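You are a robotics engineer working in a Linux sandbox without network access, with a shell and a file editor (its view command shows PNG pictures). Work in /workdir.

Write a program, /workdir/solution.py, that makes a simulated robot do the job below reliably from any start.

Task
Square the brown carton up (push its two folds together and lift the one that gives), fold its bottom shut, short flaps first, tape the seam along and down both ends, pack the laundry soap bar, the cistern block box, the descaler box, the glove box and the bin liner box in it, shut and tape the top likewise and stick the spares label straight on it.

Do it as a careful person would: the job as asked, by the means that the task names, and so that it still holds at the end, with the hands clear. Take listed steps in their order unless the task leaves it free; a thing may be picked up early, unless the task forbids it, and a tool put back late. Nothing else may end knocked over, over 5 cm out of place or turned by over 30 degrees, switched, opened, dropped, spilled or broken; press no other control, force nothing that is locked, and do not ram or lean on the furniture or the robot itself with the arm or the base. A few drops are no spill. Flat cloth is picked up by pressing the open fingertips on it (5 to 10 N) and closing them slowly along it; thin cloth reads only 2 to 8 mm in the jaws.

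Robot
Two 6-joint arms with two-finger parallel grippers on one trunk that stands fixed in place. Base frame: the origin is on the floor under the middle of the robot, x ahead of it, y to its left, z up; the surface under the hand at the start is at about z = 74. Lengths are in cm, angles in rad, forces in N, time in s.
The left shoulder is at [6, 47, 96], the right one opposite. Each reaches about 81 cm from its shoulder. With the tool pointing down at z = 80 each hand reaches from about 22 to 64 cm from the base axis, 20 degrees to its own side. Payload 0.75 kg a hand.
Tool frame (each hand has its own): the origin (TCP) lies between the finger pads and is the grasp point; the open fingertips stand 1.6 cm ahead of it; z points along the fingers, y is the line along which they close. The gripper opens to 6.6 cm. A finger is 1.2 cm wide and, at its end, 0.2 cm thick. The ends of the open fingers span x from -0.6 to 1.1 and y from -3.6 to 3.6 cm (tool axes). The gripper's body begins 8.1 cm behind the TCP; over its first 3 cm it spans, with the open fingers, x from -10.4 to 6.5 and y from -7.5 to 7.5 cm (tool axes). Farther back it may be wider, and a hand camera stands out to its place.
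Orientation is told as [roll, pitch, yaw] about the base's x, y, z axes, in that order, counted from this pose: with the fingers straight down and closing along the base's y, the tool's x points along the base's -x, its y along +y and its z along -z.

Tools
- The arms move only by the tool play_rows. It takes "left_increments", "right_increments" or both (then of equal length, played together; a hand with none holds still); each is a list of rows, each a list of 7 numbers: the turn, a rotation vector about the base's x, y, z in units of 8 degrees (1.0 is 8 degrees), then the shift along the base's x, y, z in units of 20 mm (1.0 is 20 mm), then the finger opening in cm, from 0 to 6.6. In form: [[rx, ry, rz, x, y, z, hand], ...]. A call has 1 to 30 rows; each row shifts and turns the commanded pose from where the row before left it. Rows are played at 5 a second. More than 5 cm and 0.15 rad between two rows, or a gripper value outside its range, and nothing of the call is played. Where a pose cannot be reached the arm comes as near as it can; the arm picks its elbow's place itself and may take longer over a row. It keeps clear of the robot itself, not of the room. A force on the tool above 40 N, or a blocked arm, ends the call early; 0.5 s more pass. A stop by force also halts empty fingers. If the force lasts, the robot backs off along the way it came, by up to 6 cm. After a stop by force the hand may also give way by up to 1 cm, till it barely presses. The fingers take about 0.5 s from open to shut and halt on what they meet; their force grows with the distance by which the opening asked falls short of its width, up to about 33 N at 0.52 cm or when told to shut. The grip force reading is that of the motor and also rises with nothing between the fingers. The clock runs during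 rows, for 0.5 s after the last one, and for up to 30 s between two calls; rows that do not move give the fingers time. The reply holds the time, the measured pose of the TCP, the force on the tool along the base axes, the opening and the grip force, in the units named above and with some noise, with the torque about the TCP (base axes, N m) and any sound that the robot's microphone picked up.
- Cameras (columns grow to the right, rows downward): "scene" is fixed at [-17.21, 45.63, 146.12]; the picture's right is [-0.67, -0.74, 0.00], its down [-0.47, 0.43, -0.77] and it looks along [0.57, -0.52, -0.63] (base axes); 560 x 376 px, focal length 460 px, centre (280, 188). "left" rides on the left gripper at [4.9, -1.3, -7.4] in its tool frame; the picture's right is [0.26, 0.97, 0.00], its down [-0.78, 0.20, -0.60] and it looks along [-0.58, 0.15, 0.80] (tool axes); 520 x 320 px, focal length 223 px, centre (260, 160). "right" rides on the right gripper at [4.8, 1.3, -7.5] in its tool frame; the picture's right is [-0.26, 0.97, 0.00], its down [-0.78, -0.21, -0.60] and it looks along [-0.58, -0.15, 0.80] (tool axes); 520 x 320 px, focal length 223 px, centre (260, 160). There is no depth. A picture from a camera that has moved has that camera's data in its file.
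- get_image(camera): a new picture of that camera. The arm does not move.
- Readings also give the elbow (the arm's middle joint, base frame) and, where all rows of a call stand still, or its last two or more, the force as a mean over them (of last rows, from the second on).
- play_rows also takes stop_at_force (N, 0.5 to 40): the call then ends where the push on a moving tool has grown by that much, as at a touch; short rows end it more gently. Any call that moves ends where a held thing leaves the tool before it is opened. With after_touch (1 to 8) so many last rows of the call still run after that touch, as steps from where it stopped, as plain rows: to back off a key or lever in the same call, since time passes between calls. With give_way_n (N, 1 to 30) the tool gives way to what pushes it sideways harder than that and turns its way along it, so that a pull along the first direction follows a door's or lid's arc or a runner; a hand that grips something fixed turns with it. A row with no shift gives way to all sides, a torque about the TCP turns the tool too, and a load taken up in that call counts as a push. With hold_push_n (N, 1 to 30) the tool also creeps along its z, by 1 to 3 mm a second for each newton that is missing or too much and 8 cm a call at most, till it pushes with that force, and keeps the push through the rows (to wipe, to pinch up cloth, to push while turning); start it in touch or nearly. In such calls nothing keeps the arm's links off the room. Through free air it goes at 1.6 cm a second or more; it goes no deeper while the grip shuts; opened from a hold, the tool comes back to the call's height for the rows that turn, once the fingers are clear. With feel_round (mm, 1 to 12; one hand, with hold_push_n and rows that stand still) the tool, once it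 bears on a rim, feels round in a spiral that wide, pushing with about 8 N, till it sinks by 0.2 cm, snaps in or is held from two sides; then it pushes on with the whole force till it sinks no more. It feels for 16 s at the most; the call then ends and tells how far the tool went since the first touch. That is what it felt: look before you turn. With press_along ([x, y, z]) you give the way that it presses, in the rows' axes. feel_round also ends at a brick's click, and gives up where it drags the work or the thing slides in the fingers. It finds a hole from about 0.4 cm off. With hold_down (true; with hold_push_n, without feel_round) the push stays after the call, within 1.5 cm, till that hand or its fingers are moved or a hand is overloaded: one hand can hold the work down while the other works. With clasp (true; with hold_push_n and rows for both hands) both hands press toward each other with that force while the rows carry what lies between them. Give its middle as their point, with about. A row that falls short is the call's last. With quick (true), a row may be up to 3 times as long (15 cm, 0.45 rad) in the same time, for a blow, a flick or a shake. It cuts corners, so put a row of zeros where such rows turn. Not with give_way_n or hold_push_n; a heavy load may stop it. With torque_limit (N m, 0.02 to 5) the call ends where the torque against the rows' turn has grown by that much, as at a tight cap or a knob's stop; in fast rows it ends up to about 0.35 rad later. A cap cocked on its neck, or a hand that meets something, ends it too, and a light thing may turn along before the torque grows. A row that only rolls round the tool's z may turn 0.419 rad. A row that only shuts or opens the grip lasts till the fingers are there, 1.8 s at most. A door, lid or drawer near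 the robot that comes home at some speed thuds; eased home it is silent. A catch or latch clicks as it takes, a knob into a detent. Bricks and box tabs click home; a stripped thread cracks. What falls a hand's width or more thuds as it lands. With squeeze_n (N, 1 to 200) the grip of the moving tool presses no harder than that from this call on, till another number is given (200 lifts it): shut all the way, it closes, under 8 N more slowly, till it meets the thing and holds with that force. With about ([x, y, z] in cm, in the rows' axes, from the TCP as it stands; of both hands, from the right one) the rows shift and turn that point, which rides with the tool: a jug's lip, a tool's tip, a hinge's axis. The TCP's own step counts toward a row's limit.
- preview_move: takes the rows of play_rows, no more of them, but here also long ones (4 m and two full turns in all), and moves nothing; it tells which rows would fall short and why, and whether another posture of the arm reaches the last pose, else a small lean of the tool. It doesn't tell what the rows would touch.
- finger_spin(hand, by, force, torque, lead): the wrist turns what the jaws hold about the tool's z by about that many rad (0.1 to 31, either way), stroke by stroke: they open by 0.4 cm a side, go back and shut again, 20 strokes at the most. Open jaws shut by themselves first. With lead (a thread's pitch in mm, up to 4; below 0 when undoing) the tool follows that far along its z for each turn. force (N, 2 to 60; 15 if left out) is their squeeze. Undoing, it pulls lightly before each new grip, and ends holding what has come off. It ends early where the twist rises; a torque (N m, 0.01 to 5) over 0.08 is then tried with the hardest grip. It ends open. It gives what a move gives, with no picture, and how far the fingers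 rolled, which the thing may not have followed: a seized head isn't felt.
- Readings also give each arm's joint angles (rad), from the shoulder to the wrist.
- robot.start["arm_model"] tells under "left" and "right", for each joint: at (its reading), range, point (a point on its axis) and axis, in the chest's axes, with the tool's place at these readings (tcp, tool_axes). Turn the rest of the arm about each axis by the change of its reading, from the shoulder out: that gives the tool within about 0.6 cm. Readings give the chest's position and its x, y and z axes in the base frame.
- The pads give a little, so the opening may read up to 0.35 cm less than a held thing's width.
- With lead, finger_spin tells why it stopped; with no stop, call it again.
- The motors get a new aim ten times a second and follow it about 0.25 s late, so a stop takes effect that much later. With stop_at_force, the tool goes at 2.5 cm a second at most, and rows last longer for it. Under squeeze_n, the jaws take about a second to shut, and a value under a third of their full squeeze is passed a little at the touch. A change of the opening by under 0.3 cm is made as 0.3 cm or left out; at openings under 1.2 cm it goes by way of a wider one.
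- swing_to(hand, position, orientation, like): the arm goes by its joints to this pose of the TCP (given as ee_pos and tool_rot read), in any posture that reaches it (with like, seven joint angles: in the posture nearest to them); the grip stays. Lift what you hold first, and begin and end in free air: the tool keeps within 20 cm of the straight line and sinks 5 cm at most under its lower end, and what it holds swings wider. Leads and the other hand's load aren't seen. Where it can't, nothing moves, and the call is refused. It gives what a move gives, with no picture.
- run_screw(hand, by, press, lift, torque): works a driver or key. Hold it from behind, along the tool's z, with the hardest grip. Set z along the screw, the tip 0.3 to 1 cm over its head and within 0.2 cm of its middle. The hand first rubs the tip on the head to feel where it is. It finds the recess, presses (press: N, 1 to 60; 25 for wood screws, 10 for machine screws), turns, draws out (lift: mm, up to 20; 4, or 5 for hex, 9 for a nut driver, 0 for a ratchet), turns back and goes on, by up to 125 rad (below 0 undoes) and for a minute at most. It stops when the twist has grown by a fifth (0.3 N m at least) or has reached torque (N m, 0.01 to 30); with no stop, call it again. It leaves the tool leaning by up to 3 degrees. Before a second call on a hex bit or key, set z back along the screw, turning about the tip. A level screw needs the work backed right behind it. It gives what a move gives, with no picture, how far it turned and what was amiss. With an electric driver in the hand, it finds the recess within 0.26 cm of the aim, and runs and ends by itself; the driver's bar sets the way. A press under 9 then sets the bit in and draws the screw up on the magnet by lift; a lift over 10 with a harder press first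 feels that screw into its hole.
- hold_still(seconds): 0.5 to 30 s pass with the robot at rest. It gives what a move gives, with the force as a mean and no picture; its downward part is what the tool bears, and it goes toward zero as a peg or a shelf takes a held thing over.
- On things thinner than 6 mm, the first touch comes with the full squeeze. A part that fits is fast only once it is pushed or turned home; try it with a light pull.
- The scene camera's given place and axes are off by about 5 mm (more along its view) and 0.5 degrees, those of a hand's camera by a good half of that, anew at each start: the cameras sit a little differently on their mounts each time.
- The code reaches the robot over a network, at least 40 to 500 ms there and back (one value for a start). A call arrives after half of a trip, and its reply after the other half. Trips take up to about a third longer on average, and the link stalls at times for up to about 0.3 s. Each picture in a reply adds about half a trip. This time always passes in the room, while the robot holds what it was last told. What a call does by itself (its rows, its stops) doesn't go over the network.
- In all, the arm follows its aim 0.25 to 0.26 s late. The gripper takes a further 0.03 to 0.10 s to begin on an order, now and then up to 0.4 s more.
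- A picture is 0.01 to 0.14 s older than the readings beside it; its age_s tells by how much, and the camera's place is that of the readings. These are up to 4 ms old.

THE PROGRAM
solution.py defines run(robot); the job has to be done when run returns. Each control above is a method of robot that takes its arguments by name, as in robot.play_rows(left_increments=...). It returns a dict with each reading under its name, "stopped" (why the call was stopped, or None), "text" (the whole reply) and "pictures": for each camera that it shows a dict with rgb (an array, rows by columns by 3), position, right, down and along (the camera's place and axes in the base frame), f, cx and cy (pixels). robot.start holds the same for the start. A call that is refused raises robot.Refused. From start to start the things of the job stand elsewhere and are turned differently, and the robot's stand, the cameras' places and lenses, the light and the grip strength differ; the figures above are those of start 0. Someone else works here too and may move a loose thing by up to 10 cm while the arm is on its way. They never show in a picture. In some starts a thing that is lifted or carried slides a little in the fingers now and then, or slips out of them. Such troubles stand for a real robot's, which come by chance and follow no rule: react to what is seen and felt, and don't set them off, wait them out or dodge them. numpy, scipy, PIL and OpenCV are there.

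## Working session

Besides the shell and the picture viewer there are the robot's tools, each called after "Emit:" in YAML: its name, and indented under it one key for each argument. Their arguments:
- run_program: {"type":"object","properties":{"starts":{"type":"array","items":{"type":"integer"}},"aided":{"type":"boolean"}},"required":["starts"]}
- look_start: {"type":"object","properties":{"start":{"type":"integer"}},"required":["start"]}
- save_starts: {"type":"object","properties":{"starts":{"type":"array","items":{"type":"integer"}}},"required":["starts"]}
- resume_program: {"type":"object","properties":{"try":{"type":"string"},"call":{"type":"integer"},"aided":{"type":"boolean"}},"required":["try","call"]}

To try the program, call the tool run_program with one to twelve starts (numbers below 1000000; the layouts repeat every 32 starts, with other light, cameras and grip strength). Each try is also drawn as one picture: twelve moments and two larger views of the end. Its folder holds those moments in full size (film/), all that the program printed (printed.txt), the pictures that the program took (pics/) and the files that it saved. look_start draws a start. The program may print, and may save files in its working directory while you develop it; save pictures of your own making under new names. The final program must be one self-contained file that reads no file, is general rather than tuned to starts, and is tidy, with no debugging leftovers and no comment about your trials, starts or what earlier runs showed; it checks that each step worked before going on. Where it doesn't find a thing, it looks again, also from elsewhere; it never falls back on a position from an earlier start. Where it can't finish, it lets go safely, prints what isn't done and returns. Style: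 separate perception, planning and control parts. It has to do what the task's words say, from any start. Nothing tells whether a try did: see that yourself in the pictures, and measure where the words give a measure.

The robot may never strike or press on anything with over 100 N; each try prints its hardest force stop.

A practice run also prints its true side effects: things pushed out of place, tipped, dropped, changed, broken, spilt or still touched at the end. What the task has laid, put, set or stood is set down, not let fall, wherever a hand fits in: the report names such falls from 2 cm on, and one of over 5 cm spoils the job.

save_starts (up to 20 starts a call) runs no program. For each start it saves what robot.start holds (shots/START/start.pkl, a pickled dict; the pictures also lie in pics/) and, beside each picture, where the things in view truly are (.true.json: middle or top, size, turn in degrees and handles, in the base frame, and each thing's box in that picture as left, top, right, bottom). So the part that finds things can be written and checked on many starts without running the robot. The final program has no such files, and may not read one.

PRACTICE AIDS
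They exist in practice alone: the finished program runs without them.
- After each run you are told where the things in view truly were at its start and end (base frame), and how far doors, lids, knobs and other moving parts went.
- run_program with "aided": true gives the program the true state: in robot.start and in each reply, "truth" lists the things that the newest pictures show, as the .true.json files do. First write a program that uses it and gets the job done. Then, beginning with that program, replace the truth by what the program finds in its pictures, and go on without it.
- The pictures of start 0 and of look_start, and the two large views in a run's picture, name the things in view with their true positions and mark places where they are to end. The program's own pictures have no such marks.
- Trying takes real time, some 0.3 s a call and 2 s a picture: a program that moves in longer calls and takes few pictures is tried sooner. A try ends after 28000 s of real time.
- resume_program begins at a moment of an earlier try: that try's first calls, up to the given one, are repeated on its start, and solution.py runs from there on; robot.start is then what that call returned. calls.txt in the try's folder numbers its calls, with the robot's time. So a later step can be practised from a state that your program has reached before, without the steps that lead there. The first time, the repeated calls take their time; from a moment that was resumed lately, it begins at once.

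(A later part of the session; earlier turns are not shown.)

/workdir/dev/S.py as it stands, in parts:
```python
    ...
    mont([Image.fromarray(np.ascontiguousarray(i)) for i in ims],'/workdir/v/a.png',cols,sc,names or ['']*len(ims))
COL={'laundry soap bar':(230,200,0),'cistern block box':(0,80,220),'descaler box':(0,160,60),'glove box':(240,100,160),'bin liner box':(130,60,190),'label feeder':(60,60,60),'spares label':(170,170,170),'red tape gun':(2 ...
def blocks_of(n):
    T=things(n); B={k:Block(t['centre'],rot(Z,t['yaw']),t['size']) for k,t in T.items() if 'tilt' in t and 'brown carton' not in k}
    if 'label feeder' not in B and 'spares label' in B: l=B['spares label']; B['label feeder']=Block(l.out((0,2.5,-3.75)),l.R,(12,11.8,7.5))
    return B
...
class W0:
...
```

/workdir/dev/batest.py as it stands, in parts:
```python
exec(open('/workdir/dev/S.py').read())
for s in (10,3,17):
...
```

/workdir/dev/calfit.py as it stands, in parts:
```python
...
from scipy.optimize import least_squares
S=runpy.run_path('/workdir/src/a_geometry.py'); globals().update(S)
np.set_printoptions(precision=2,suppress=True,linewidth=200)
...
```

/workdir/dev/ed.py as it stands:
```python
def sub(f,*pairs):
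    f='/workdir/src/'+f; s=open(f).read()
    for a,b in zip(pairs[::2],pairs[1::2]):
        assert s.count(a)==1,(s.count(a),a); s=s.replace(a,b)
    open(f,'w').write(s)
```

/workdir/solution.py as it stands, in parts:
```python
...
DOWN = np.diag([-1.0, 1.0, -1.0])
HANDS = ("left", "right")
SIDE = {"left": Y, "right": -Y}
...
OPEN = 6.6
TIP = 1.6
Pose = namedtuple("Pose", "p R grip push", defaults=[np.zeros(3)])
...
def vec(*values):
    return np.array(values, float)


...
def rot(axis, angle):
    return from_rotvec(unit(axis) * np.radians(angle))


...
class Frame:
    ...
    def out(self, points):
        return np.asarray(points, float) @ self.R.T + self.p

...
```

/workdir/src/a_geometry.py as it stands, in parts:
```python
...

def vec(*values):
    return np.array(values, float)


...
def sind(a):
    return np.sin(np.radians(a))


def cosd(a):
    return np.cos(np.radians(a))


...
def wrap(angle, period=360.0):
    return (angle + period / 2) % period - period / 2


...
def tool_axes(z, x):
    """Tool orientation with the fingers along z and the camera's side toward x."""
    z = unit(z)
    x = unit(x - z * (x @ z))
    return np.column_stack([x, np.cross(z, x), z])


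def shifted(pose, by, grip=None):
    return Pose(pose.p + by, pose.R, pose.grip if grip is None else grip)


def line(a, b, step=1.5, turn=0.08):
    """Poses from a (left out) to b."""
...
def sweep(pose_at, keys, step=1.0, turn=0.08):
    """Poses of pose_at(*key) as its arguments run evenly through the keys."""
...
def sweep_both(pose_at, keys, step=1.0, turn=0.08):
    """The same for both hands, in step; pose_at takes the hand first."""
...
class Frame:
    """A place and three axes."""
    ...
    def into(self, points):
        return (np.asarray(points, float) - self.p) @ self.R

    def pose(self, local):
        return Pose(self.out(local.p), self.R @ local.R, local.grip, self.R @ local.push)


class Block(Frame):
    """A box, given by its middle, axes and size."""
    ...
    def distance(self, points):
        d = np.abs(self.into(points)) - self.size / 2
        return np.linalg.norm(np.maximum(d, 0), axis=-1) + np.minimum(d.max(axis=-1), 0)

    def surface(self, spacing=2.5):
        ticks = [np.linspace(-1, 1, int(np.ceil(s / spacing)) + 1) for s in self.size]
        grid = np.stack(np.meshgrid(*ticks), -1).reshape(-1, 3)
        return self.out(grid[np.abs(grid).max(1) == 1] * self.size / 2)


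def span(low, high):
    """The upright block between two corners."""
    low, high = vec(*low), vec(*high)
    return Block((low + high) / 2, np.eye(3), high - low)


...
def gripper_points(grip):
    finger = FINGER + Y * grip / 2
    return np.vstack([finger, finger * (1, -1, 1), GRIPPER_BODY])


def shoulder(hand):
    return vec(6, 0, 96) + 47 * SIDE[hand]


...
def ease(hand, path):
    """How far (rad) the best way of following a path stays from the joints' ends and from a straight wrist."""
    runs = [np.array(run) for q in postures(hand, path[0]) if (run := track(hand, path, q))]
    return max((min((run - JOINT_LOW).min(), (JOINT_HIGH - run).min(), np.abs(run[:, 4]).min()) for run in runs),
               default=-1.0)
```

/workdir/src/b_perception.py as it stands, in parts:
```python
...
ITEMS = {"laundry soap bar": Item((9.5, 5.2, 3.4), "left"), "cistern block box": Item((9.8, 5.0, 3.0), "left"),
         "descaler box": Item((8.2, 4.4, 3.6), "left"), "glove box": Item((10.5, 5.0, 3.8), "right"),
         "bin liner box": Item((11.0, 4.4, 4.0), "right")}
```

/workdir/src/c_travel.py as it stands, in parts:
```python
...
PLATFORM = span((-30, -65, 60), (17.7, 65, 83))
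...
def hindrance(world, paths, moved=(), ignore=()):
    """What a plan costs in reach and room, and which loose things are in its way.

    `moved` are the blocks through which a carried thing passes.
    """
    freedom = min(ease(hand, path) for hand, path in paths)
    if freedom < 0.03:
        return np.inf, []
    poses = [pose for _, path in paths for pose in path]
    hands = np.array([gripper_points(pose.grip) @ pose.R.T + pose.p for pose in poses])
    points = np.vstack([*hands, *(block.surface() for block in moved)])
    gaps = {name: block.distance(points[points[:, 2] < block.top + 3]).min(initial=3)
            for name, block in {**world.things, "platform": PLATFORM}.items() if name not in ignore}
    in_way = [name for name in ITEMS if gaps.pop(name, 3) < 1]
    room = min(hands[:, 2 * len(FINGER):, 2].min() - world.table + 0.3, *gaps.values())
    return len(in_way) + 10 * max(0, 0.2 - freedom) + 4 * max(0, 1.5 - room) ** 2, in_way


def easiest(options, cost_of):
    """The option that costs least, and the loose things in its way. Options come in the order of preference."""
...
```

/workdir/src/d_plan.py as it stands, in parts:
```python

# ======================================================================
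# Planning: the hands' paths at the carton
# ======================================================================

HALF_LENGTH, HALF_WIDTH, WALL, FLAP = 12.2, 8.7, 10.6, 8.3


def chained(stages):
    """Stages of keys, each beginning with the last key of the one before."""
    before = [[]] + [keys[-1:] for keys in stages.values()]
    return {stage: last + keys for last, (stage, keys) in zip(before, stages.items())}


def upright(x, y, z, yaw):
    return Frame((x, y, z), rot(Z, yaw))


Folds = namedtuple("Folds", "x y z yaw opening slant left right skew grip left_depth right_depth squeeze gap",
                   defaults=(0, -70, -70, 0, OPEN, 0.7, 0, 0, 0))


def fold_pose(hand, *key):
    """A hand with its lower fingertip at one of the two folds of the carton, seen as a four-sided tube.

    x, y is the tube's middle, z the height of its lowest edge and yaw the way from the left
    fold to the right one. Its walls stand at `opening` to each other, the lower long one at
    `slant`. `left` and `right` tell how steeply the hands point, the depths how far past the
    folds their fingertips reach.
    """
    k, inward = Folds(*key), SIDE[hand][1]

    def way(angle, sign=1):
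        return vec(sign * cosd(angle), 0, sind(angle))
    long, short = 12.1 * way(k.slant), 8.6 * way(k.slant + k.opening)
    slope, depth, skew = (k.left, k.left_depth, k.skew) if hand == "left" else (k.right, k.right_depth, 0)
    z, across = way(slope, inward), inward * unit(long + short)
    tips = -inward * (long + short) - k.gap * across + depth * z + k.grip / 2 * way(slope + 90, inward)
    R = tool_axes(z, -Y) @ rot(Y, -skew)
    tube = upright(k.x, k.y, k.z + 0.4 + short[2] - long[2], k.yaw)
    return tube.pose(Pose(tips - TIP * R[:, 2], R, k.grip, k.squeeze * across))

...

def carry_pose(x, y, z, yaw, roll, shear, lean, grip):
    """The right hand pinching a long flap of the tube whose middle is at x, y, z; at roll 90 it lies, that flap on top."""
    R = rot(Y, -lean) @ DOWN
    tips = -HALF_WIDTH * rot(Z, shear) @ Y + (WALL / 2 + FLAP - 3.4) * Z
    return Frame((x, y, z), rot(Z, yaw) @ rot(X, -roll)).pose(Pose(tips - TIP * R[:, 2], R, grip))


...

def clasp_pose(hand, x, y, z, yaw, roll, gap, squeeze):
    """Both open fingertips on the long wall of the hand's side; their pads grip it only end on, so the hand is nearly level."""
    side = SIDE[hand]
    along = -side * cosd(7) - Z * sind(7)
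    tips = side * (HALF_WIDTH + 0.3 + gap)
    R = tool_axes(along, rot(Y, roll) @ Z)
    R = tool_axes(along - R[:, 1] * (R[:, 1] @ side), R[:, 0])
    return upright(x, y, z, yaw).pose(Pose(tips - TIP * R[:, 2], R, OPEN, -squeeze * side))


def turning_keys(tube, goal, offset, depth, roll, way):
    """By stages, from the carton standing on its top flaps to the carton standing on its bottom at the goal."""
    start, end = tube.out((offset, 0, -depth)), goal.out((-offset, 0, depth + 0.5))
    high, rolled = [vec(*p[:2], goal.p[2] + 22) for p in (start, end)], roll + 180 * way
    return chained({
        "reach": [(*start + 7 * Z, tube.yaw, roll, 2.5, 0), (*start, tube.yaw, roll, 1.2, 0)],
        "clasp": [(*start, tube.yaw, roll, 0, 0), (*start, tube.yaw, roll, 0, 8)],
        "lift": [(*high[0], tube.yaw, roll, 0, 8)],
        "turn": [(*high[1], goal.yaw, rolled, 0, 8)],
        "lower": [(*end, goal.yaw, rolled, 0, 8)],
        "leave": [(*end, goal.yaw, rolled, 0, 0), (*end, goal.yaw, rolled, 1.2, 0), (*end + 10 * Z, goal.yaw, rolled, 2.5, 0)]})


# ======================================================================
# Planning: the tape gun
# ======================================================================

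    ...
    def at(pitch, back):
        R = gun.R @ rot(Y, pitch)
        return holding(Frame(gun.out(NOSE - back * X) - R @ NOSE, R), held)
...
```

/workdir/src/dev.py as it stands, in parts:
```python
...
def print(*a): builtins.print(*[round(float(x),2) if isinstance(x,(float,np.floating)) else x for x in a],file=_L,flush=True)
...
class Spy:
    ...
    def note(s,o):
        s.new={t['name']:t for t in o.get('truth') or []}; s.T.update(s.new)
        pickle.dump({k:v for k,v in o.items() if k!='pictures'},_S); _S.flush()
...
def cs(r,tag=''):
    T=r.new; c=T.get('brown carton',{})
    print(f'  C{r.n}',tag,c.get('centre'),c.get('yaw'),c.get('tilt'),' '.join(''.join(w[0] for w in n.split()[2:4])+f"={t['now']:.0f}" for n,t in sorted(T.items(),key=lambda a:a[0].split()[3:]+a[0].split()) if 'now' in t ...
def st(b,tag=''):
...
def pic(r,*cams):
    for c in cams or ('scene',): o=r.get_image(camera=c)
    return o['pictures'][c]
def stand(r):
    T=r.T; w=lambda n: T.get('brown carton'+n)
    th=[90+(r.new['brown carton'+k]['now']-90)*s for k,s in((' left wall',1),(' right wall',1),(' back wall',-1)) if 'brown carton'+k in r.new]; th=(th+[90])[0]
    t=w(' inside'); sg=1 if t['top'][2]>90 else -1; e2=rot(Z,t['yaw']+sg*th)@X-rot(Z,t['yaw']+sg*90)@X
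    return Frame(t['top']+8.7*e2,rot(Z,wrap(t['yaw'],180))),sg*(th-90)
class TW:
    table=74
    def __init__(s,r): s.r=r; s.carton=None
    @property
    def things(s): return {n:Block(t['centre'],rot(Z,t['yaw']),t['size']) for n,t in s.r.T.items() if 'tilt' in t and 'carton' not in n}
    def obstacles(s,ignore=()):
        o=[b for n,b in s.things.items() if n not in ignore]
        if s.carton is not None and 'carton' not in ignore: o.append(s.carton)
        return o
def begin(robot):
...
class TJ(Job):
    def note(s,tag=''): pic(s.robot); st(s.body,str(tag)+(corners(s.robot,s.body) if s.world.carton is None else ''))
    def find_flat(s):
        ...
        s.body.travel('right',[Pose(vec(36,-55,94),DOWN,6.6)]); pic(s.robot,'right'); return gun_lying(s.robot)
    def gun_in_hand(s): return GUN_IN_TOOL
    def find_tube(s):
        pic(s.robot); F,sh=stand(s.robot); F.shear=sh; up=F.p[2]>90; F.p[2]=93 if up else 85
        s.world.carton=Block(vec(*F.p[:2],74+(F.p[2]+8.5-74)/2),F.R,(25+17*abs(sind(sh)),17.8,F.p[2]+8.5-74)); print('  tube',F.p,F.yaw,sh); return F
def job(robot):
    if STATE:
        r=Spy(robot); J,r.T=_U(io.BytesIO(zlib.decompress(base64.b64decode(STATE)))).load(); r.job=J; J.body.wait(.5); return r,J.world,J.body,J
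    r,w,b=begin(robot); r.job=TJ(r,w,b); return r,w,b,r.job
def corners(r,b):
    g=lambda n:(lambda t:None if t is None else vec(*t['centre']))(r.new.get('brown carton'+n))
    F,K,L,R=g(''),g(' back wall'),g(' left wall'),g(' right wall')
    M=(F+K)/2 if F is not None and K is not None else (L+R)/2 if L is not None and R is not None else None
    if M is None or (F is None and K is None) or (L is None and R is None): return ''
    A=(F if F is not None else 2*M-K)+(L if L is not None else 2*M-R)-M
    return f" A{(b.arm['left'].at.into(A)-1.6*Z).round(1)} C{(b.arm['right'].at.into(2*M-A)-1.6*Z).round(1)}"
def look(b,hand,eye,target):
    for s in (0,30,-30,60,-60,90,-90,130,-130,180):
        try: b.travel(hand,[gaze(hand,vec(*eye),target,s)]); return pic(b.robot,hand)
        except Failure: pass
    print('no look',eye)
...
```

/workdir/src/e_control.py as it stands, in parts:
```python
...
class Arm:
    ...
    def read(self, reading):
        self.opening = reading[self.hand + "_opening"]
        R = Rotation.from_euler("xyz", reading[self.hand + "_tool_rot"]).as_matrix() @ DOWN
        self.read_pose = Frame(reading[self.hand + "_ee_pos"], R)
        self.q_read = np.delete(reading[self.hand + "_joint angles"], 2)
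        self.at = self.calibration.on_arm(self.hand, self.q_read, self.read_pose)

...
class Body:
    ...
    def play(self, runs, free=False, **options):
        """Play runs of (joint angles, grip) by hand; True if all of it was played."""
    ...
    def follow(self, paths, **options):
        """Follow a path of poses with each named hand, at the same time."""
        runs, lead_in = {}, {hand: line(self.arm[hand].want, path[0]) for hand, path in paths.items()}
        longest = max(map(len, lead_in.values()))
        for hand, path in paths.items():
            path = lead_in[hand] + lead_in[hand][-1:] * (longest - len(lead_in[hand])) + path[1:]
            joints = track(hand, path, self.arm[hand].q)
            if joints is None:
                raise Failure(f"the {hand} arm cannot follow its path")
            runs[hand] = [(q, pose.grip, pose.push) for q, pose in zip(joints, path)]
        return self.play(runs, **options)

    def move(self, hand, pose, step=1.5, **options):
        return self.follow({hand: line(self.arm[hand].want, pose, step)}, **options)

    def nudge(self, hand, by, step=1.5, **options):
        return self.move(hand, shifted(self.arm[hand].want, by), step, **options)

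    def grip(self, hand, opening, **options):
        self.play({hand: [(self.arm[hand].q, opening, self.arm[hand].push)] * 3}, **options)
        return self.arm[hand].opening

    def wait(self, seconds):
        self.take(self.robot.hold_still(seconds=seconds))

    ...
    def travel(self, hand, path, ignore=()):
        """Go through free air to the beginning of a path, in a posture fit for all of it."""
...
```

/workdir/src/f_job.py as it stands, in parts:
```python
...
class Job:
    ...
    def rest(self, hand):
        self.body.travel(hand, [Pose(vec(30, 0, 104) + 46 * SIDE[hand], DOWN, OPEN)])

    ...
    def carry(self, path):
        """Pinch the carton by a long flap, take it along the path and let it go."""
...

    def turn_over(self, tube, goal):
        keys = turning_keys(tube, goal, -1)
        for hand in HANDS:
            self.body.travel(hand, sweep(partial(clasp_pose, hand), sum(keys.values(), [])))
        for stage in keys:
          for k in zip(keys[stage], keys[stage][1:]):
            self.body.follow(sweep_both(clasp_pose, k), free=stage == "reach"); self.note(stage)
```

```bash
cd /workdir && PYTHONPATH=dev python3 - <<'E'
from ed import sub
sub('d_plan.py','''

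# ======================================================================
# Planning: the tape gun''','''

# ======================================================================
# Planning: the things to be packed
# ======================================================================

# Each thing's place on the carton's floor, how far ahead of its middle it is gripped, and how the hand
# tilts toward the robot and leans to the left so that the gripper's body fits between the flaps.
Slot = namedtuple("Slot", "x y ahead tilt lean")
SLOTS = dict(zip(ITEMS, (Slot(6.0, -4.7, -1.0, 28, 25), Slot(-5.8, -4.8, 1.5, 0, 25), Slot(6.6, 0.8, -1.2, 33, 0),
                         Slot(-5.6, 4.8, 1.3, 0, -25), Slot(-4.6, 0.0, 0.6, 0, 0))))
BITE = 1.9


def item_grasp(item, ahead, tilt, turn):
    """Fingers across a thing that lies flat."""
    R = item.R @ rot(Z, turn)
    tool = R @ rot(Y, -tilt) @ DOWN
    return Pose(item.p + R @ vec(ahead, 0, item.size[2] / 2 - BITE) - TIP * tool[:, 2], tool, OPEN)


def packing_pose(x, tilt, y, height, lean, grip):
    """Carton frame, on the table: the fingertips at a place in the open carton."""
    R = rot(X, -lean) @ rot(Y, -tilt) @ DOWN
    return Pose(vec(x, y, height) - TIP * R[:, 2], R, grip)


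def packing_paths(floor, name):
    """By stages: in over the flap on the hand's side, down until the thing's lower edge is on the floor, and out."""
    slot, ((_, width, height), hand) = SLOTS[name], ITEMS[name]
    side, free = SIDE[hand][1], width + 0.9
    low = 1.0 + (height - BITE) * cosd(slot.lean) + width / 2 * abs(sind(slot.lean))
    way = [(side * y, z, side * 25) for y, z in ((-1, 25), (-2, 18.5), (-4.3, 15.5), (-4.3, 11))] + [(slot.y, 7.5, slot.lean)]
    stages = {"in": [(*key, 0) for key in way], "down": [(*way[-1], 0), (slot.y, low, slot.lean, 0)],
              "out": [(*key, free) for key in [(slot.y, low, slot.lean)] + way[::-1]]}
    return {stage: [floor.pose(pose) for pose in sweep(partial(packing_pose, slot.x + slot.ahead, slot.tilt), keys)]
            for stage, keys in stages.items()}


# ======================================================================
# Planning: the tape gun''','goal.p[2] + 22)','goal.p[2] + 24)')
E
cat > /tmp/t.py <<'E'
exec(open('/workdir/dev/S.py').read())
walls=[span((-12.4,8.5,0),(12.4,8.9,19.2)),span((-12.4,-8.9,0),(12.4,-8.5,19.2)),span((12,-8.9,0),(12.4,8.9,19)),span((-12.4,-8.9,0),(-12,8.9,19))]
for n in ITEMS:
    P=sum(packing_paths(upright(0,0,0,0),n).values(),[]); pts=np.vstack([gripper_points(ITEMS[n].size[1]+.9)@p.R.T+p.p for p in P]); print(n,[round(float(w.distance(pts).min()),1) for w in walls])
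for yaw in (-10,0,10):
  for x in (33,36):
    print(yaw,x,*[f"y{y}:"+','.join(f"{max(np.linalg.norm(p.p-20*p.R[:,2]-shoulder(ITEMS[n].hand)) for p in P):.0f}/{max(0,ease(ITEMS[n].hand,P)):.1f}" for n in ITEMS for P in [sum(packing_paths(upright(x,y,74,yaw),n).values(),[])]) for y in (-2,-5,-8)])
print(sorted((round(float(blocks_of(n)['label feeder'].surface()[:,1].min()),1),round(float(blocks_of(n)['label feeder'].surface()[:,0].min())),n) for n in range(32))[:14])
E
python3 /tmp/t.py
```

```text
laundry soap bar [1.2, -0.1, 2.3, 2.7]
cistern block box [1.1, 0.7, 4.8, 1.2]
descaler box [0.2, 0.2, 3.3, 2.4]
glove box [0.7, 1.1, 4.8, 1.2]
bin liner box [1.0, 0.8, 4.5, 1.5]
-10 33 y-2:51/0.4,52/0.4,52/0.3,49/0.5,52/0.4 y-5:54/0.3,54/0.3,54/0.2,47/0.5,49/0.5 y-8:56/0.2,57/0.2,57/0.1,44/0.4,46/0.6
-10 36 y-2:53/0.3,54/0.4,53/0.3,50/0.5,53/0.4 y-5:55/0.2,56/0.3,56/0.2,48/0.5,51/0.4 y-8:58/0.1,58/0.2,58/0.1,46/0.5,48/0.5
0 33 y-2:51/0.4,52/0.4,53/0.3,49/0.5,51/0.4 y-5:54/0.3,54/0.3,55/0.2,47/0.5,48/0.5 y-8:57/0.2,57/0.2,58/0.1,44/0.5,46/0.6
0 36 y-2:53/0.3,53/0.4,54/0.3,50/0.5,52/0.4 y-5:55/0.2,56/0.3,57/0.2,48/0.5,50/0.5 y-8:58/0.1,58/0.2,59/0.0,46/0.5,47/0.5
10 33 y-2:52/0.3,52/0.4,54/0.3,49/0.5,50/0.5 y-5:55/0.2,54/0.3,56/0.2,47/0.6,48/0.5 y-8:57/0.1,57/0.2,59/0.0,45/0.5,45/0.6
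10 36 y-2:53/0.3,53/0.4,55/0.2,51/0.5,52/0.4 y-5:56/0.2,56/0.3,58/0.1,49/0.5,49/0.5 y-8:59/0.1,58/0.1,60/0.0,47/0.6,47/0.6
[(2.5, 47, 31), (2.9, 50, 16), (5.2, 39, 10), (6.9, 46, 9), (6.9, 47, 12), (7.0, 44, 26), (7.0, 44, 28), (7.0, 49, 19), (7.7, 53, 15), (8.0, 54, 29), (8.3, 46, 30), (9.1, 45, 23), (12.0, 44, 1), (12.0, 44, 25)]
```

```bash
cd /workdir && PYTHONPATH=dev python3 - <<'E'
from ed import sub
sub('d_plan.py','Slot(6.0, -4.7,','Slot(6.0, -4.5,','Slot(6.6, 0.8,','Slot(6.8, 0.5,')
s=open('src/f_job.py').read()
s=s[:s.index('    def turn_over')]+'''    def turn_over(self, tube, goal):
        def cost(option):
            paths = sweep_both(clasp_pose, sum(turning_keys(tube, goal, *option).values(), []), 3, 0.3)
            return hindrance(self.world, paths.items())
        option, in_way = easiest(product((0, 3, -3), (8,), (45, -90, 90, 0, -45), (-1, 1)), cost)
        print(option, cost(option))
        keys = turning_keys(tube, goal, *option)
        for hand in HANDS:
            self.body.travel(hand, sweep(partial(clasp_pose, hand), sum(keys.values(), [])))
        for stage in keys:
            self.body.follow(sweep_both(clasp_pose, keys[stage]), free=stage == "reach"); self.note(stage)

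    def pack(self, name, floor):
        hand, slot, item = ITEMS[name].hand, SLOTS[name], self.find_item(name)
        arm = self.arm[hand]

        def reach(turn):
            grasp = item_grasp(item, slot.ahead, slot.tilt, turn)
            return line(grasp, shifted(grasp, 6 * Z))[::-1] + [grasp]
        turn, in_way = easiest((0, 180), lambda turn: hindrance(self.world, [(hand, reach(turn))], ignore=[name]))
        print(name, turn, hindrance(self.world, [(hand, reach(turn))], ignore=[name]))
        self.body.travel(hand, reach(turn))
        self.body.follow({hand: reach(turn)})
        print(self.body.grip(hand, 0, squeeze_n=14))
        arm.load = arm.at.into(item.surface())
        self.body.nudge(hand, 6 * Z)
        paths = packing_paths(floor, name)
        self.body.travel(hand, sum(paths.values(), []), ignore=[name])
        self.body.follow({hand: paths["in"]}); self.note(arm.opening)
        self.body.follow({hand: paths["down"]}); self.note(self.where(name))
        self.body.grip(hand, paths["out"][0].grip, squeeze_n=200)
        arm.load = None
        self.body.follow({hand: paths["out"]}); self.note(self.where(name))
'''
open('src/f_job.py','w').write(s)
sub('c_travel.py','{**world.things, "platform": PLATFORM}.items() if name not in ignore}','{**world.things, "platform": PLATFORM}.items() if name not in ignore}')
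sub('e_control.py','self.arm[hand].push)] * 3}','self.arm[hand].push)] * (8 if options else 3)}')
sub('dev.py','''    def gun_in_hand(s)''','''    def find_item(s,n): pic(s.robot); return s.world.things[n]
    def where(s,n): pic(s.robot,ITEMS[n].hand); t=s.robot.T[n]; return f"{s.floor.into(t['centre']).round(1)} {t['yaw']} {t['tilt']}"
    def gun_in_hand(s)''','''    def things(s): return {n:Block(t['centre'],rot(Z,t['yaw']),t['size']) for n,t in s.r.T.items() if 'tilt' in t and 'carton' not in n}
    def obstacles(s,ignore=()):
        o=[b for n,b in s.things.items() if n not in ignore]
        if s.carton is not None and 'carton' not in ignore: o.append(s.carton)
        return o''','''    def things(s): return {**({'carton':s.carton} if s.carton else {}),**{n:Block(t['centre'],rot(Z,t['yaw']),t['size']) for n,t in s.r.T.items() if 'tilt' in t and 'carton' not in n}}
    def obstacles(s,ignore=()): return [b for n,b in s.things.items() if n not in ignore]''')
sub('f_job.py','hindrance(self.world, paths.items())','hindrance(self.world, paths.items(), ignore=["carton"])')
E
dev/b 076 175 <<'E'
def run(robot):
    r,w,b,J=job(robot)
    J.turn_over(J.find_tube(),upright(33.5,-7,74,-3)); J.find_tube(); J.rest('left'); J.rest('right'); F=J.find_tube(); J.floor=upright(*F.p[:2],74,F.yaw); b.wait(.5); print(r.n,r.T['brown carton inside'])
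    for n in ITEMS:
        if n=='glove box': J.rest('left')
        J.pack(n,J.floor)
    J.rest('right'); J.find_tube(); print(r.n)
E
```

```text
(no output)
```

Emit:
resume_program:
  try: "076_start10"
  call: 175
  aided: true

```text
start 10: the program ran to its end; ended at 510 s after 38 calls; force stops 5, the hardest at 49 N; side effects: sp soap is still touched; picture: runs/080_start10/film.png
truly, at the start (base frame, cm): brown carton middle [38.3, -12.6, 74.2], turned -81.0 degrees; laundry soap bar middle [36.8, 33.6, 75.7], turned 66.0 degrees; brown carton inside top [33.6, -13.3, 82.8], turned -81.0 degrees; cistern block box middle [28.8, 13.2, 75.5], turned -10.0 degrees; descaler box middle [25.2, 26.7, 75.8], turned -92.0 degrees; glove box middle [28.2, -46.0, 75.9], turned 1.0 degrees; bin liner box middle [47.2, -48.7, 76.0], turned 1.0 degrees; spares label middle [44.1, 13.5, 81.5], turned -108.0 degrees; brown carton back bottom flap middle [31.3, -30.8, 75.2], turned to 0.0 degrees (shut 90.0, open 0.0); brown carton back wall middle [40.9, -29.3, 75.2], turned to 178.0 degrees (shut 90.0, open 0.0); brown carton front bottom flap middle [28.7, -14.0, 74.2], turned to 0.0 degrees (shut 90.0, open 0.0); brown carton left bottom flap middle [28.6, -10.5, 74.9], turned to 0.0 degrees (shut 90.0, open 0.0); brown carton left wall middle [37.7, -9.1, 74.9], turned to 2.0 degrees (shut 90.0, open 0.0); brown carton back top flap middle [50.4, -27.9, 75.2], turned to 0.0 degrees (shut 90.0, open 0.0); brown carton front top flap middle [47.8, -11.1, 74.2], turned to 0.0 degrees (shut 90.0, open 0.0); brown carton left top flap middle [46.9, -7.7, 74.9], turned to 0.0 degrees (shut 90.0, open 0.0)
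truly, at the end (base frame, cm): laundry soap bar middle [36.9, 33.5, 81.6], turned 66.0 degrees; brown carton inside top [45.8, -10.7, 92.6], turned -176.0 degrees; cistern block box middle [28.8, 13.2, 75.5], turned -10.0 degrees; descaler box middle [25.2, 26.7, 75.8], turned -92.0 degrees; glove box middle [28.2, -46.0, 75.9], turned 1.0 degrees; bin liner box middle [47.2, -48.7, 76.0], turned 1.0 degrees; spares label middle [44.0, 13.8, 81.5], turned -110.0 degrees; label feeder middle [46.4, 12.9, 77.7], turned -110.0 degrees; red tape gun middle [44.3, -60.1, 76.9], turned 2.0 degrees; brown carton back wall middle [45.8, -19.4, 87.9], turned to 92.1 degrees (shut 90.0, open 0.0); brown carton back bottom flap middle [45.5, -15.1, 93.2], turned to 90.1 degrees (shut 90.0, open 0.0); brown carton right bottom flap middle [37.6, -11.5, 92.8], turned to 89.9 degrees (shut 90.0, open 0.0); brown carton right wall middle [33.3, -11.7, 87.9], turned to 87.9 degrees (shut 90.0, open 0.0); brown carton back top flap middle [45.8, -19.3, 78.3], turned to 1.4 degrees (shut 90.0, open 0.0); brown carton front bottom flap middle [45.4, -6.4, 93.2], turned to 90.2 degrees (shut 90.0, open 0.0); brown carton right top flap middle [33.3, -11.6, 78.7], turned to 0.0 degrees (shut 90.0, open 0.0)
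truly, parts that move: brown carton back bottom flap turns from 90 (shut) to 0 (open) degrees: 0 at the start, 0 to 90.2 on the way, 90.1 at the end; brown carton back wall turns from 90 (shut) to 0 (open) degrees: 178 at the start, 92.1 to 178 on the way, 92.1 at the end; brown carton front bottom flap turns from 90 (shut) to 0 (open) degrees: 0 at the start, 0 to 90.3 on the way, 90.2 at the end; brown carton left bottom flap turns from 90 (shut) to 0 (open) degrees: 0 at the start, 0 to 90 on the way, 89.9 at the end; brown carton left wall turns from 90 (shut) to 0 (open) degrees: 2 at the start, 2 to 2 on the way, 2 at the end; brown carton back top flap turns from 90 (shut) to 0 (open) degrees: 0 at the start, -3.8 to 1.4 on the way, 1.4 at the end; brown carton front top flap turns from 90 (shut) to 0 (open) degrees: 0 at the start, 0 to 0 on the way, 0 at the end; brown carton left top flap turns from 90 (shut) to 0 (open) degrees: 0 at the start, 0 to 0 on the way, 0 at the end
```

```bash
cd /workdir && sed -i 's/cut -c1-${1:-200} $d\/log.txt/sed "s\/ None None None\/\/; s\/bb=90 \/\/; s\/fb=90 \/\/; s\/lb=90 \/\/; s\/rb=90 \/\/; s\/np.float64\/\/g; s\/array\/\/g" $d\/log.txt | cut -c1-${1:-200}/' dev/l; dev/l 150
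```

```text
/workdir/runs/080_start10 213 510.1 s play_rows
  tube [34.68 -6.29 93.  ] -1.0 -2.1
(3, 8, 0, 1) ((10.971626673818943), ['cistern block box'])
  ! 187 ['stopped in row 6 (left hand): the force on the tool passed its limit at 45 N (the readings are from after the stop); the commanded pose is n
  C188 reach l[ 0. -0.  0.] r[ 0. -0.  0.] bw=92
  ! 189 ['stopped in row 4 (left hand): the force on the tool passed its limit at 48 N (the readings are from after the stop); the commanded pose is n
  C190 clasp l[0. 0. 0.] r[-0. -0.  0.] bw=92
  ! 191 ['stopped in row 5 (left hand): the force on the tool passed its limit at 47 N (the readings are from after the stop); the commanded pose is n
  C192 lift l[ 0. -0.  0.] r[-0.  0.  0.] bw=92
  C195 turn l[-2.2 -1.5  1.2] r[-1.4  1.1  1.1] bw=92
  ! 196 ['stopped in row 11 (right hand): the force on the tool passed its limit at 44 N (the readings are from after the stop); the commanded pose is
  C197 lower l[ 0. -0.  0.] r[ 0. -0.  0.] bt=-4 bw=92
  ! 198 ['stopped in row 4 (right hand): the force on the tool passed its limit at 49 N (the readings are from after the stop); the commanded pose is 
  C199 leave l[ 0.  0. -0.] r[-0.  0.  0.] bt=-4 bw=92
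  tube [35.68 -8.89 93.  ] -1.0 -2.1
  tube [ 45.48 -10.72  93.  ] 4.0 -2.1
208 {'name': 'brown carton inside', 'top': [45.8, -10.7, 92.6], 'size': [22.8, 15.8], 'yaw': -176.0}
laundry soap bar 0 (0, [])
5.17
EXC Failure('the left arm finds no way to where it has to go') [('run', 1295), ('pack', 1183), ('travel', 977)]
```

```bash
cd /workdir && cat > /tmp/t.py <<'E'
exec(open('/workdir/dev/S.py').read())
w=W0(10); A=upright(34.7,-6.3,93,-1); g=upright(33.5,-7,74,-3)
for h in HANDS:
 for off in (0,2,4):
  for way in (-1,1):
    print(h,off,way,*[f"{roll}:{c:.1f}{'*'*len(i)}" for roll in (-120,-90,-60,-30,0,30,60,90,120) for c,i in [hindrance(w,[(h,sweep(partial(clasp_pose,h),sum(turning_keys(A,g,off,7,roll,way).values(),[]),3,.3))])]])
E
python3 /tmp/t.py
```

```text
left 0 -1 -120:29.5* -90:36.5* -60:55.7* -30:inf 0:35.3* 30:42.4* 60:29.5* 90:58.4* 120:93.8*
left 0 1 -120:29.5* -90:36.5* -60:55.7* -30:inf 0:34.6* 30:42.4* 60:29.5* 90:58.4* 120:93.8*
left 2 -1 -120:30.8* -90:12.6* -60:75.5* -30:inf 0:14.7* 30:22.7* 60:30.8* 90:58.4* 120:59.8*
left 2 1 -120:30.8* -90:12.6* -60:75.5* -30:inf 0:13.2* 30:22.7* 60:30.8* 90:58.4* 120:59.8*
left 4 -1 -120:43.1* -90:38.7** -60:75.8* -30:inf 0:inf 30:18.9* 60:43.1* 90:39.0** 120:19.4*
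left 4 1 -120:43.1* -90:38.7** -60:75.5* -30:inf 0:14.6* 30:18.9* 60:43.1* 90:39.0** 120:19.1*
right 0 -1 -120:5.5 -90:5.9 -60:5.5 -30:inf 0:inf 30:0.0 60:5.5 90:5.7 120:5.5
right 0 1 -120:5.5 -90:5.7 -60:5.5 -30:inf 0:1.6 30:0.0 60:5.5 90:5.9 120:5.5
right 2 -1 -120:5.5 -90:6.1 -60:5.8 -30:inf 0:inf 30:0.0 60:5.5 90:5.7 120:5.5
right 2 1 -120:5.5 -90:5.7 -60:5.5 -30:inf 0:1.1 30:0.0 60:5.5 90:6.1 120:5.8
right 4 -1 -120:7.8 -90:26.9 -60:6.1 -30:inf 0:inf 30:0.0 60:5.5 90:5.7 120:5.5
right 4 1 -120:7.6 -90:26.1 -60:5.5 -30:inf 0:0.6 30:0.0 60:5.7 90:6.4 120:6.1
```

```bash
cd /workdir && PYTHONPATH=dev python3 - <<'E'
from ed import sub
s=open('src/d_plan.py').read()
a=s.index('def clasp_pose'); b=s.index('# ======================================================================\n# Planning: the things to be')
s=s[:a]+'''def clasp_pose(hand, x, y, z, yaw, roll, gap, squeeze):
    """Both open fingertips on the long wall of the hand's side. Their pads grip it only end on."""
    side = SIDE[hand]
    R = tool_axes(-side, rot(Y, roll) @ -Z)
    return upright(x, y, z, yaw).pose(Pose(side * (HALF_WIDTH + 0.2 + gap + TIP), R, OPEN, -squeeze * side))


def tipping_keys(tube, rest):
    """By stages, from the carton on its top flaps to the carton on its far end wall, with its middle at `rest`."""
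    start, end = tube.out((-2, 0, -4.5)), rest.out((WALL / 2 - 4.5, 0, 2))
    return chained({
        "reach": [(*start + 8 * Z, tube.yaw, 0, 2.5, 0), (*start, tube.yaw, 0, 1.2, 0)],
        "lift": [(*start, tube.yaw, 0, 0, 0), (*start, tube.yaw, 0, 0, 9), (*start + 9 * Z, tube.yaw, 0, 0, 9)],
        "turn": [(*end + 9 * Z, rest.yaw, 90, 0, 9)],
        "lower": [(*end, rest.yaw, 90, 0, 9), (*end, rest.yaw, 90, 0, 0), (*end, rest.yaw, 90, 4, 0)]})


def righting(rest, goal):
    """From the carton on its end wall to the carton on its bottom at the goal."""
    keys = [(*rest.p, rest.yaw, -90), (*rest.p + 5 * Z, rest.yaw, -85), (*(rest.p + goal.p) / 2 + 11 * Z, rest.yaw, -45),
            (*goal.p + 13 * Z + 2 * X, goal.yaw, -10), (*goal.p + 10 * Z, goal.yaw, 0),
            (*goal.p + (WALL / 2 + 0.7) * Z, goal.yaw, 0)]
    return sweep(carry_pose, [(*key[:4], 0, key[4], -8, 3) for key in keys])


'''+s[b:]
open('src/d_plan.py','w').write(s)
sub('d_plan.py','def carry_pose(x, y, z, yaw, roll, shear, lean, grip):','def carry_pose(x, y, z, yaw, roll, pitch, lean, along):',
'''    tips = -HALF_WIDTH * rot(Z, shear) @ Y + (WALL / 2 + FLAP - 3.4) * Z
    return Frame((x, y, z), rot(Z, yaw) @ rot(X, -roll)).pose(Pose(tips - TIP * R[:, 2], R, grip))''','''    tips = vec(along, -HALF_WIDTH, WALL / 2 + FLAP - 3.4)
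    return Frame((x, y, z), rot(Z, yaw) @ rot(Y, pitch) @ rot(X, -roll)).pose(Pose(tips - TIP * R[:, 2], R, 0))''')
s=open('src/f_job.py').read()
a=s.index('    def turn_over'); b=s.index('    def pack(')
s=s[:a]+'''    def turn_over(self, tube, goal):
        rest = upright(41, tube.p[1], self.world.table + HALF_LENGTH + 0.2, tube.yaw)
        keys = tipping_keys(tube, rest)
        for hand in HANDS:
            self.body.travel(hand, sweep(partial(clasp_pose, hand), sum(keys.values(), [])))
        for stage in keys:
            self.body.follow(sweep_both(clasp_pose, keys[stage]), free=stage == "reach"); self.note(stage)
        self.world.carton = Block(rest.out(-4 * X), rest.R, (20, 18, 25))
        self.rest("left")
        self.carry(righting(rest, goal))

'''+s[b:]
open('src/f_job.py','w').write(s)
sub('a_geometry.py','''

def vec(''','''

class Stopped(Failure):
    """A move ended early."""


def vec(''')
sub('e_control.py','''        return self.play(runs, **options)
''','''        played = self.play(runs, **options)
        if not played and "stop_at_force" not in options:
            raise Stopped(f"a move ended early ({self.reply['stopped'] or 'out of reach'})")
        return played
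''')
E
cat > /tmp/t.py <<'E'
exec(open('/workdir/dev/S.py').read())
for y in (0,-6,-12):
    A=upright(35,y,93,0); rest=upright(41,y,86.4,0); P=sweep_both(clasp_pose,sum(tipping_keys(A,rest).values(),[])); p=righting(rest,upright(33.5,y,74,-3)); p=line(shifted(p[0],Z-6*p[0].R[:,2]),p[0])+p
    print([ease(h,P[h]) for h in HANDS],ease('right',p),hindrance(W0(10),P.items()),hindrance(W0(10),[('right',p)]))
E
python3 /tmp/t.py; dev/b k 076 175
```

```text
[np.float64(0.3165875677099341), np.float64(0.3165875677099341)] 0.3713595879735063 (np.float64(17.63999999999991), []) (0, [])
[np.float64(0.4003771746545979), np.float64(0.2451093092189871)] 0.22732825383175914 (np.float64(17.63999999999991), []) (0, [])
[np.float64(0.33128739145617203), np.float64(0.17498575819128392)] 0.08378359010939018 (np.float64(17.890142418087073), []) (np.float64(1.1621640989060982), [])
```

Emit:
resume_program:
  try: "076_start10"
  call: 175
  aided: true

```text
start 10: the program ran to its end; ended at 586 s after 70 calls; force stops 0; side effects: none; picture: runs/081_start10/film.png
truly, at the start (base frame, cm): brown carton middle [38.3, -12.6, 74.2], turned -81.0 degrees; laundry soap bar middle [36.8, 33.6, 75.7], turned 66.0 degrees; brown carton inside top [33.6, -13.3, 82.8], turned -81.0 degrees; cistern block box middle [28.8, 13.2, 75.5], turned -10.0 degrees; descaler box middle [25.2, 26.7, 75.8], turned -92.0 degrees; glove box middle [28.2, -46.0, 75.9], turned 1.0 degrees; bin liner box middle [47.2, -48.7, 76.0], turned 1.0 degrees; spares label middle [44.1, 13.5, 81.5], turned -108.0 degrees; brown carton back bottom flap middle [31.3, -30.8, 75.2], turned to 0.0 degrees (shut 90.0, open 0.0); brown carton back wall middle [40.9, -29.3, 75.2], turned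 to 178.0 degrees (shut 90.0, open 0.0); brown carton front bottom flap middle [28.7, -14.0, 74.2], turned to 0.0 degrees (shut 90.0, open 0.0); brown carton left bottom flap middle [28.6, -10.5, 74.9], turned to 0.0 degrees (shut 90.0, open 0.0); brown carton left wall middle [37.7, -9.1, 74.9], turned to 2.0 degrees (shut 90.0, open 0.0); brown carton back top flap middle [50.4, -27.9, 75.2], turned to 0.0 degrees (shut 90.0, open 0.0); brown carton front top flap middle [47.8, -11.1, 74.2], turned to 0.0 degrees (shut 90.0, open 0.0); brown carton left top flap middle [46.9, -7.7, 74.9], turned to 0.0 degrees (shut 90.0, open 0.0)
truly, at the end (base frame, cm): brown carton middle [33.3, 1.2, 79.5], turned -3.0 degrees; laundry soap bar middle [39.8, -10.9, 76.4], turned 5.0 degrees; brown carton inside top [32.8, -7.5, 74.8], turned -3.0 degrees; cistern block box middle [33.4, 18.8, 75.5], turned -10.0 degrees; descaler box middle [25.2, 26.7, 75.8], turned -92.0 degrees; glove box middle [28.2, -46.0, 75.9], turned 1.0 degrees; bin liner box middle [47.2, -48.7, 76.0], turned 1.0 degrees; spares label middle [44.0, 13.8, 81.5], turned -110.0 degrees; label feeder middle [46.4, 12.9, 77.7], turned -110.0 degrees; brown carton front top flap middle [33.3, 1.3, 89.1], turned to -1.5 degrees (shut 90.0, open 0.0); brown carton front bottom flap middle [33.0, -3.1, 74.2], turned to 90.2 degrees (shut 90.0, open 0.0); brown carton back top flap middle [32.9, -16.3, 89.1], turned to -0.9 degrees (shut 90.0, open 0.0); red tape gun middle [44.3, -60.1, 76.9], turned 2.0 degrees; brown carton left wall middle [20.9, -6.8, 79.5], turned to 87.9 degrees (shut 90.0, open 0.0); brown carton left bottom flap middle [25.2, -6.9, 74.6], turned to 89.9 degrees (shut 90.0, open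 0.0); brown carton left top flap middle [21.0, -6.8, 88.7], turned to 0.7 degrees (shut 90.0, open 0.0)
truly, parts that move: brown carton back bottom flap turns from 90 (shut) to 0 (open) degrees: 0 at the start, 0 to 90.2 on the way, 90.1 at the end; brown carton back wall turns from 90 (shut) to 0 (open) degrees: 178 at the start, 92.1 to 178 on the way, 92.1 at the end; brown carton front bottom flap turns from 90 (shut) to 0 (open) degrees: 0 at the start, 0 to 90.3 on the way, 90.2 at the end; brown carton left bottom flap turns from 90 (shut) to 0 (open) degrees: 0 at the start, 0 to 90 on the way, 89.9 at the end; brown carton left wall turns from 90 (shut) to 0 (open) degrees: 2 at the start, 2 to 87.9 on the way, 87.9 at the end; brown carton back top flap turns from 90 (shut) to 0 (open) degrees: 0 at the start, -2.6 to 0.3 on the way, -0.9 at the end; brown carton front top flap turns from 90 (shut) to 0 (open) degrees: 0 at the start, -1.5 to 1.1 on the way, -1.5 at the end; brown carton left top flap turns from 90 (shut) to 0 (open) degrees: 0 at the start, -0.1 to 0.7 on the way, 0.7 at the end
```

```bash
cd /workdir && dev/l 150
```

```text
/workdir/runs/081_start10 245 586.4 s play_rows
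  tube [34.68 -6.29 93.  ] -1.0 -2.1
  C184 reach l[-0.  -0.2  0.1] r[0.2 0.1 0.1] bw=92
  C186 lift l[-0.3 -0.2 -0.4] r[-0.4  0.1 -0.2] bw=92
  C188 turn l[-0.4 -0.1 -0.1] r[-0.4  0.2 -0.1] [40.8, 2.5, 94.8] 148.0 90 bw=92
  C190 lower l[-0.8 -1.   0.8] r[-0.2 -0.1 -0.3] [41.1, 2.4, 86.4] -91.0 92 bw=92
  C198 0.27 l[-0.1  0.2 -0.2] r[0.1 0.3 0.1] [41.4, 2.8, 86.4] -97.0 92 bw=92
  C200 0 l[-0.1  0.2 -0.2] r[-0.1  0.1 -0.3] [38.4, 2.2, 89.9] 2.0 89 bw=92
  C202 15 l[-0.1  0.2 -0.2] r[ 0.1 -0.1 -0.1] [33.7, 1.3, 83.6] -3.0 87 bt=-3 bw=92
  C204 30 l[-0.1  0.2 -0.2] r[-0.1 -0.2 -0. ] [33.0, 1.3, 79.5] -3.0 89 bw=92
  tube [34.48 -6.18 93.  ] -2.0 -2.1
  tube [34.48 -6.18 93.  ] -2.0 -2.1
211 {'name': 'brown carton inside', 'top': [34.8, -6.2, 101.2], 'size': [22.8, 15.8], 'yaw': 178.0}
laundry soap bar 0 (0, [])
5.17
  C219 5.17 l[ 0.  -0.1  0.1] r[-0.2 -0.1  0.1] [33.1, 1.3, 79.5] -3.0 90 bw=92 lw=88
  C222 [ 5.7 -4.1  5.5] 13.0 41 l[ 0.1 -0.2  0.7] r[-0.2 -0.1  0.1] [33.3, 1.0, 79.5] -3.0 90 bw=92 lw=88
  C226 [ 5.6 -4.5  2.4] 5.0 0 l[ 0.2 -0.2 -0.4] r[-0.2 -0.1  0.1] [33.3, 1.1, 79.5] -3.0 90 bw=92 lw=88
cistern block box 0 (0, [])
0.0
  C234 0.0 l[-0.1 -0.1  0.1] r[-0.2 -0.1  0.1] [33.3, 1.1, 79.5] -3.0 90 bw=92 lw=88
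  C237 [-2.  24.9  1.5] -10.0 0 l[-0.1 -0.1  0.1] r[-0.2 -0.1  0.1] [33.3, 1.1, 79.5] -3.0 90 bw=92 lw=88
  C241 [-2.  24.9  1.5] -10.0 0 l[-0.  -0.1 -0.6] r[-0.2 -0.1  0.1] [33.3, 1.2, 79.5] -3.0 90 bw=92 lw=88
descaler box 0 ((5.84972464838958), [])
  ! 245 ["left hand out of reach, approached as far as the arm can: row 4 (row 4: the arm would meet the robot's body; short by 0.5 cm and 0.0 rad)"]
EXC Stopped('a move ended early (out of reach)') [('run', 1303), ('pack', 1186), ('follow', 930)]
```

```bash
cd /workdir && PYTHONPATH=dev python3 - <<'E'
from ed import sub
sub('d_plan.py','tube.out((-2, 0, -4.5)), rest.out((WALL / 2 - 4.5, 0, 2))','tube.out((-4.5, 0, -3.5)), rest.out((WALL / 2 - 3.5, 0, 4.5))')
s=open('src/dev.py').read()
a=s.index('def stand'); b=s.index('class TW')
s=s[:a]+'''def stand(r):
    N={}
    for c in ('scene','left','right'):
        pic(r,c); N.update(r.new)
        if 'brown carton' in N or 'brown carton inside' in N: break
    th=([90+(N['brown carton'+k]['now']-90)*s for k,s in((' left wall',1),(' right wall',1),(' back wall',-1)) if 'brown carton'+k in N]+[90])[0]
    t=N.get('brown carton') or N['brown carton inside']; p=t.get('top') or t['centre']; sg=1 if p[2]>85 else -1
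    e2=rot(Z,t['yaw']+sg*th)@X-('top' in t)*rot(Z,t['yaw']+sg*90)@X
    return Frame(vec(*p[:2],93 if sg>0 else 85)+8.7*e2,rot(Z,wrap(t['yaw'],180))),sg*(th-90)
'''+s[b:]
s=s.replace('pic(s.robot); F,sh=stand','F,sh=stand').replace("def find_item(s,n): pic(s.robot);","def find_item(s,n): pic(s.robot,'scene',ITEMS[n].hand);").replace("+(corners(s.robot,s.body) if s.world.carton is None else '')","").replace("abs(t['now'])>2.5 and 'right wall' not in n","abs(t['now'])>2.5 and abs(t['now']-90)>2.5*('wall' in n) and 'right wall' not in n")
open('src/dev.py','w').write(s)
sub('f_job.py','''        self.body.follow({hand: reach(turn)})
''','''        item = self.find_item(name)
        self.body.follow({hand: reach(turn)})
''','''        self.body.nudge(hand, 6 * Z)
''','''        self.body.nudge(hand, 6 * Z); self.note(self.where(name))
''','self.note(arm.opening)\n        self.body.follow({hand: paths["down"]})','self.note(self.where(name))\n        self.body.follow({hand: paths["down"]})')
E
python3 - <<'E'
exec(open('/workdir/dev/S.py').read())
for n in range(32):
    w=W0(n); o=[]
    for k,(name,it) in enumerate(ITEMS.items()):
        if name not in w.things: continue
        s=SLOTS[name]; y=min(-4,w.things['label feeder'].surface()[:,1].min()-11); w.things['carton']=Block((33.5,y,83.5),np.eye(3),(25,18,19))
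        c=min(hindrance(w,[(it.hand,[shifted(g,z*Z) for z in (6,3,0)])],ignore=list(ITEMS)[:k+1])[0] for t in (0,180) for g in [item_grasp(w.things[name],s.ahead,s.tilt,t)])
        if c>.5: o.append(f'{name[:4]}:{c:.0f}')
    print(n,*o,end=' | ')
E
dev/b 081 211 <<'E'
def run(robot):
    r,w,b,J=job(robot); F=J.find_tube(); J.floor=upright(*F.p[:2],74,F.yaw); SLOTS['descaler box']=SLOTS['descaler box']._replace(tilt=28)
    for n in ITEMS:
        if n=='glove box': J.rest('left')
        if n=='descaler box':
            it=J.find_item(n); g=item_grasp(it,0,0,0); b.travel('left',[shifted(g,6*Z)]); b.move('left',g); b.grip('left',0,squeeze_n=14); b.nudge('left',6*Z); g=item_grasp(Block((36,34,75.9),rot(Z,-45),it.size),0,0,0)._replace(grip=0); b.move('left',shifted(g,6*Z)); b.move('left',g); b.grip('left',6.6); b.nudge('left',6*Z)
        J.pack(n,J.floor)
    look(b,'right',(33,-14,104),J.floor.p); J.rest('right'); J.find_tube(); print(r.n,*[J.where(n) for n in ITEMS])
E
```

```text
0 | 1 laun:46 | 2 laun:11 | 3 cist:3 | 4 laun:9 | 5 | 6 | 7 desc:53 | 8 laun:32 | 9 desc:13 | 10 desc:6 | 11 desc:1 | 12 laun:77 bin :3 | 13 desc:inf | 14 desc:1 | 15 laun:inf | 16 laun:148 bin :6 | 17 laun:12 desc:47 | 18 | 19 laun:283 | 20 bin :1 | 21 desc:1 | 22 | 23 laun:27 | 24 laun:18 desc:2 | 25 laun:46 | 26 laun:209 cist:11 | 27 desc:2 | 28 laun:1 cist:8 | 29 bin :1 | 30 laun:300 cist:2 | 31 laun:45 desc:19 | 
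```

Emit:
resume_program:
  try: "081_start10"
  call: 211
  aided: true

```text
start 10: the program ran to its end; ended at 720 s after 132 calls; force stops 0; side effects: bin liner box was let fall 2 cm into its place; picture: runs/082_start10/film.png
truly, at the start (base frame, cm): brown carton middle [38.3, -12.6, 74.2], turned -81.0 degrees; laundry soap bar middle [36.8, 33.6, 75.7], turned 66.0 degrees; brown carton inside top [33.6, -13.3, 82.8], turned -81.0 degrees; cistern block box middle [28.8, 13.2, 75.5], turned -10.0 degrees; descaler box middle [25.2, 26.7, 75.8], turned -92.0 degrees; glove box middle [28.2, -46.0, 75.9], turned 1.0 degrees; bin liner box middle [47.2, -48.7, 76.0], turned 1.0 degrees; spares label middle [44.1, 13.5, 81.5], turned -108.0 degrees; brown carton back bottom flap middle [31.3, -30.8, 75.2], turned to 0.0 degrees (shut 90.0, open 0.0); brown carton back wall middle [40.9, -29.3, 75.2], turned to 178.0 degrees (shut 90.0, open 0.0); brown carton front bottom flap middle [28.7, -14.0, 74.2], turned to 0.0 degrees (shut 90.0, open 0.0); brown carton left bottom flap middle [28.6, -10.5, 74.9], turned to 0.0 degrees (shut 90.0, open 0.0); brown carton left wall middle [37.7, -9.1, 74.9], turned to 2.0 degrees (shut 90.0, open 0.0); brown carton back top flap middle [50.4, -27.9, 75.2], turned to 0.0 degrees (shut 90.0, open 0.0); brown carton front top flap middle [47.8, -11.1, 74.2], turned to 0.0 degrees (shut 90.0, open 0.0); brown carton left top flap middle [46.9, -7.7, 74.9], turned to 0.0 degrees (shut 90.0, open 0.0)
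truly, at the end (base frame, cm): brown carton middle [33.1, 1.3, 79.5], turned -3.0 degrees; glove box middle [27.7, -1.6, 76.6], turned -3.0 degrees; spares label middle [44.0, 13.8, 81.5], turned -110.0 degrees; brown carton back top flap middle [32.7, -16.2, 89.1], turned to -0.9 degrees (shut 90.0, open 0.0); red tape gun middle [44.3, -60.1, 76.9], turned 2.0 degrees; brown carton back wall middle [32.7, -16.1, 79.5], turned to 92.1 degrees (shut 90.0, open 0.0); brown carton left top flap middle [20.8, -6.8, 88.7], turned to 0.7 degrees (shut 90.0, open 0.0); brown carton right top flap middle [45.0, -8.1, 88.7], turned to 0.1 degrees (shut 90.0, open 0.0)
truly, parts that move: brown carton back bottom flap turns from 90 (shut) to 0 (open) degrees: 0 at the start, 0 to 90.2 on the way, 90.1 at the end; brown carton back wall turns from 90 (shut) to 0 (open) degrees: 178 at the start, 92.1 to 178 on the way, 92.1 at the end; brown carton front bottom flap turns from 90 (shut) to 0 (open) degrees: 0 at the start, 0 to 90.3 on the way, 90.1 at the end; brown carton left bottom flap turns from 90 (shut) to 0 (open) degrees: 0 at the start, 0 to 90 on the way, 89.8 at the end; brown carton left wall turns from 90 (shut) to 0 (open) degrees: 2 at the start, 2 to 87.9 on the way, 87.9 at the end; brown carton back top flap turns from 90 (shut) to 0 (open) degrees: 0 at the start, -2.6 to 0.3 on the way, -0.9 at the end; brown carton front top flap turns from 90 (shut) to 0 (open) degrees: 0 at the start, 0 to 1.1 on the way, 1.1 at the end; brown carton left top flap turns from 90 (shut) to 0 (open) degrees: 0 at the start, 0 to 0.7 on the way, 0.7 at the end
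```

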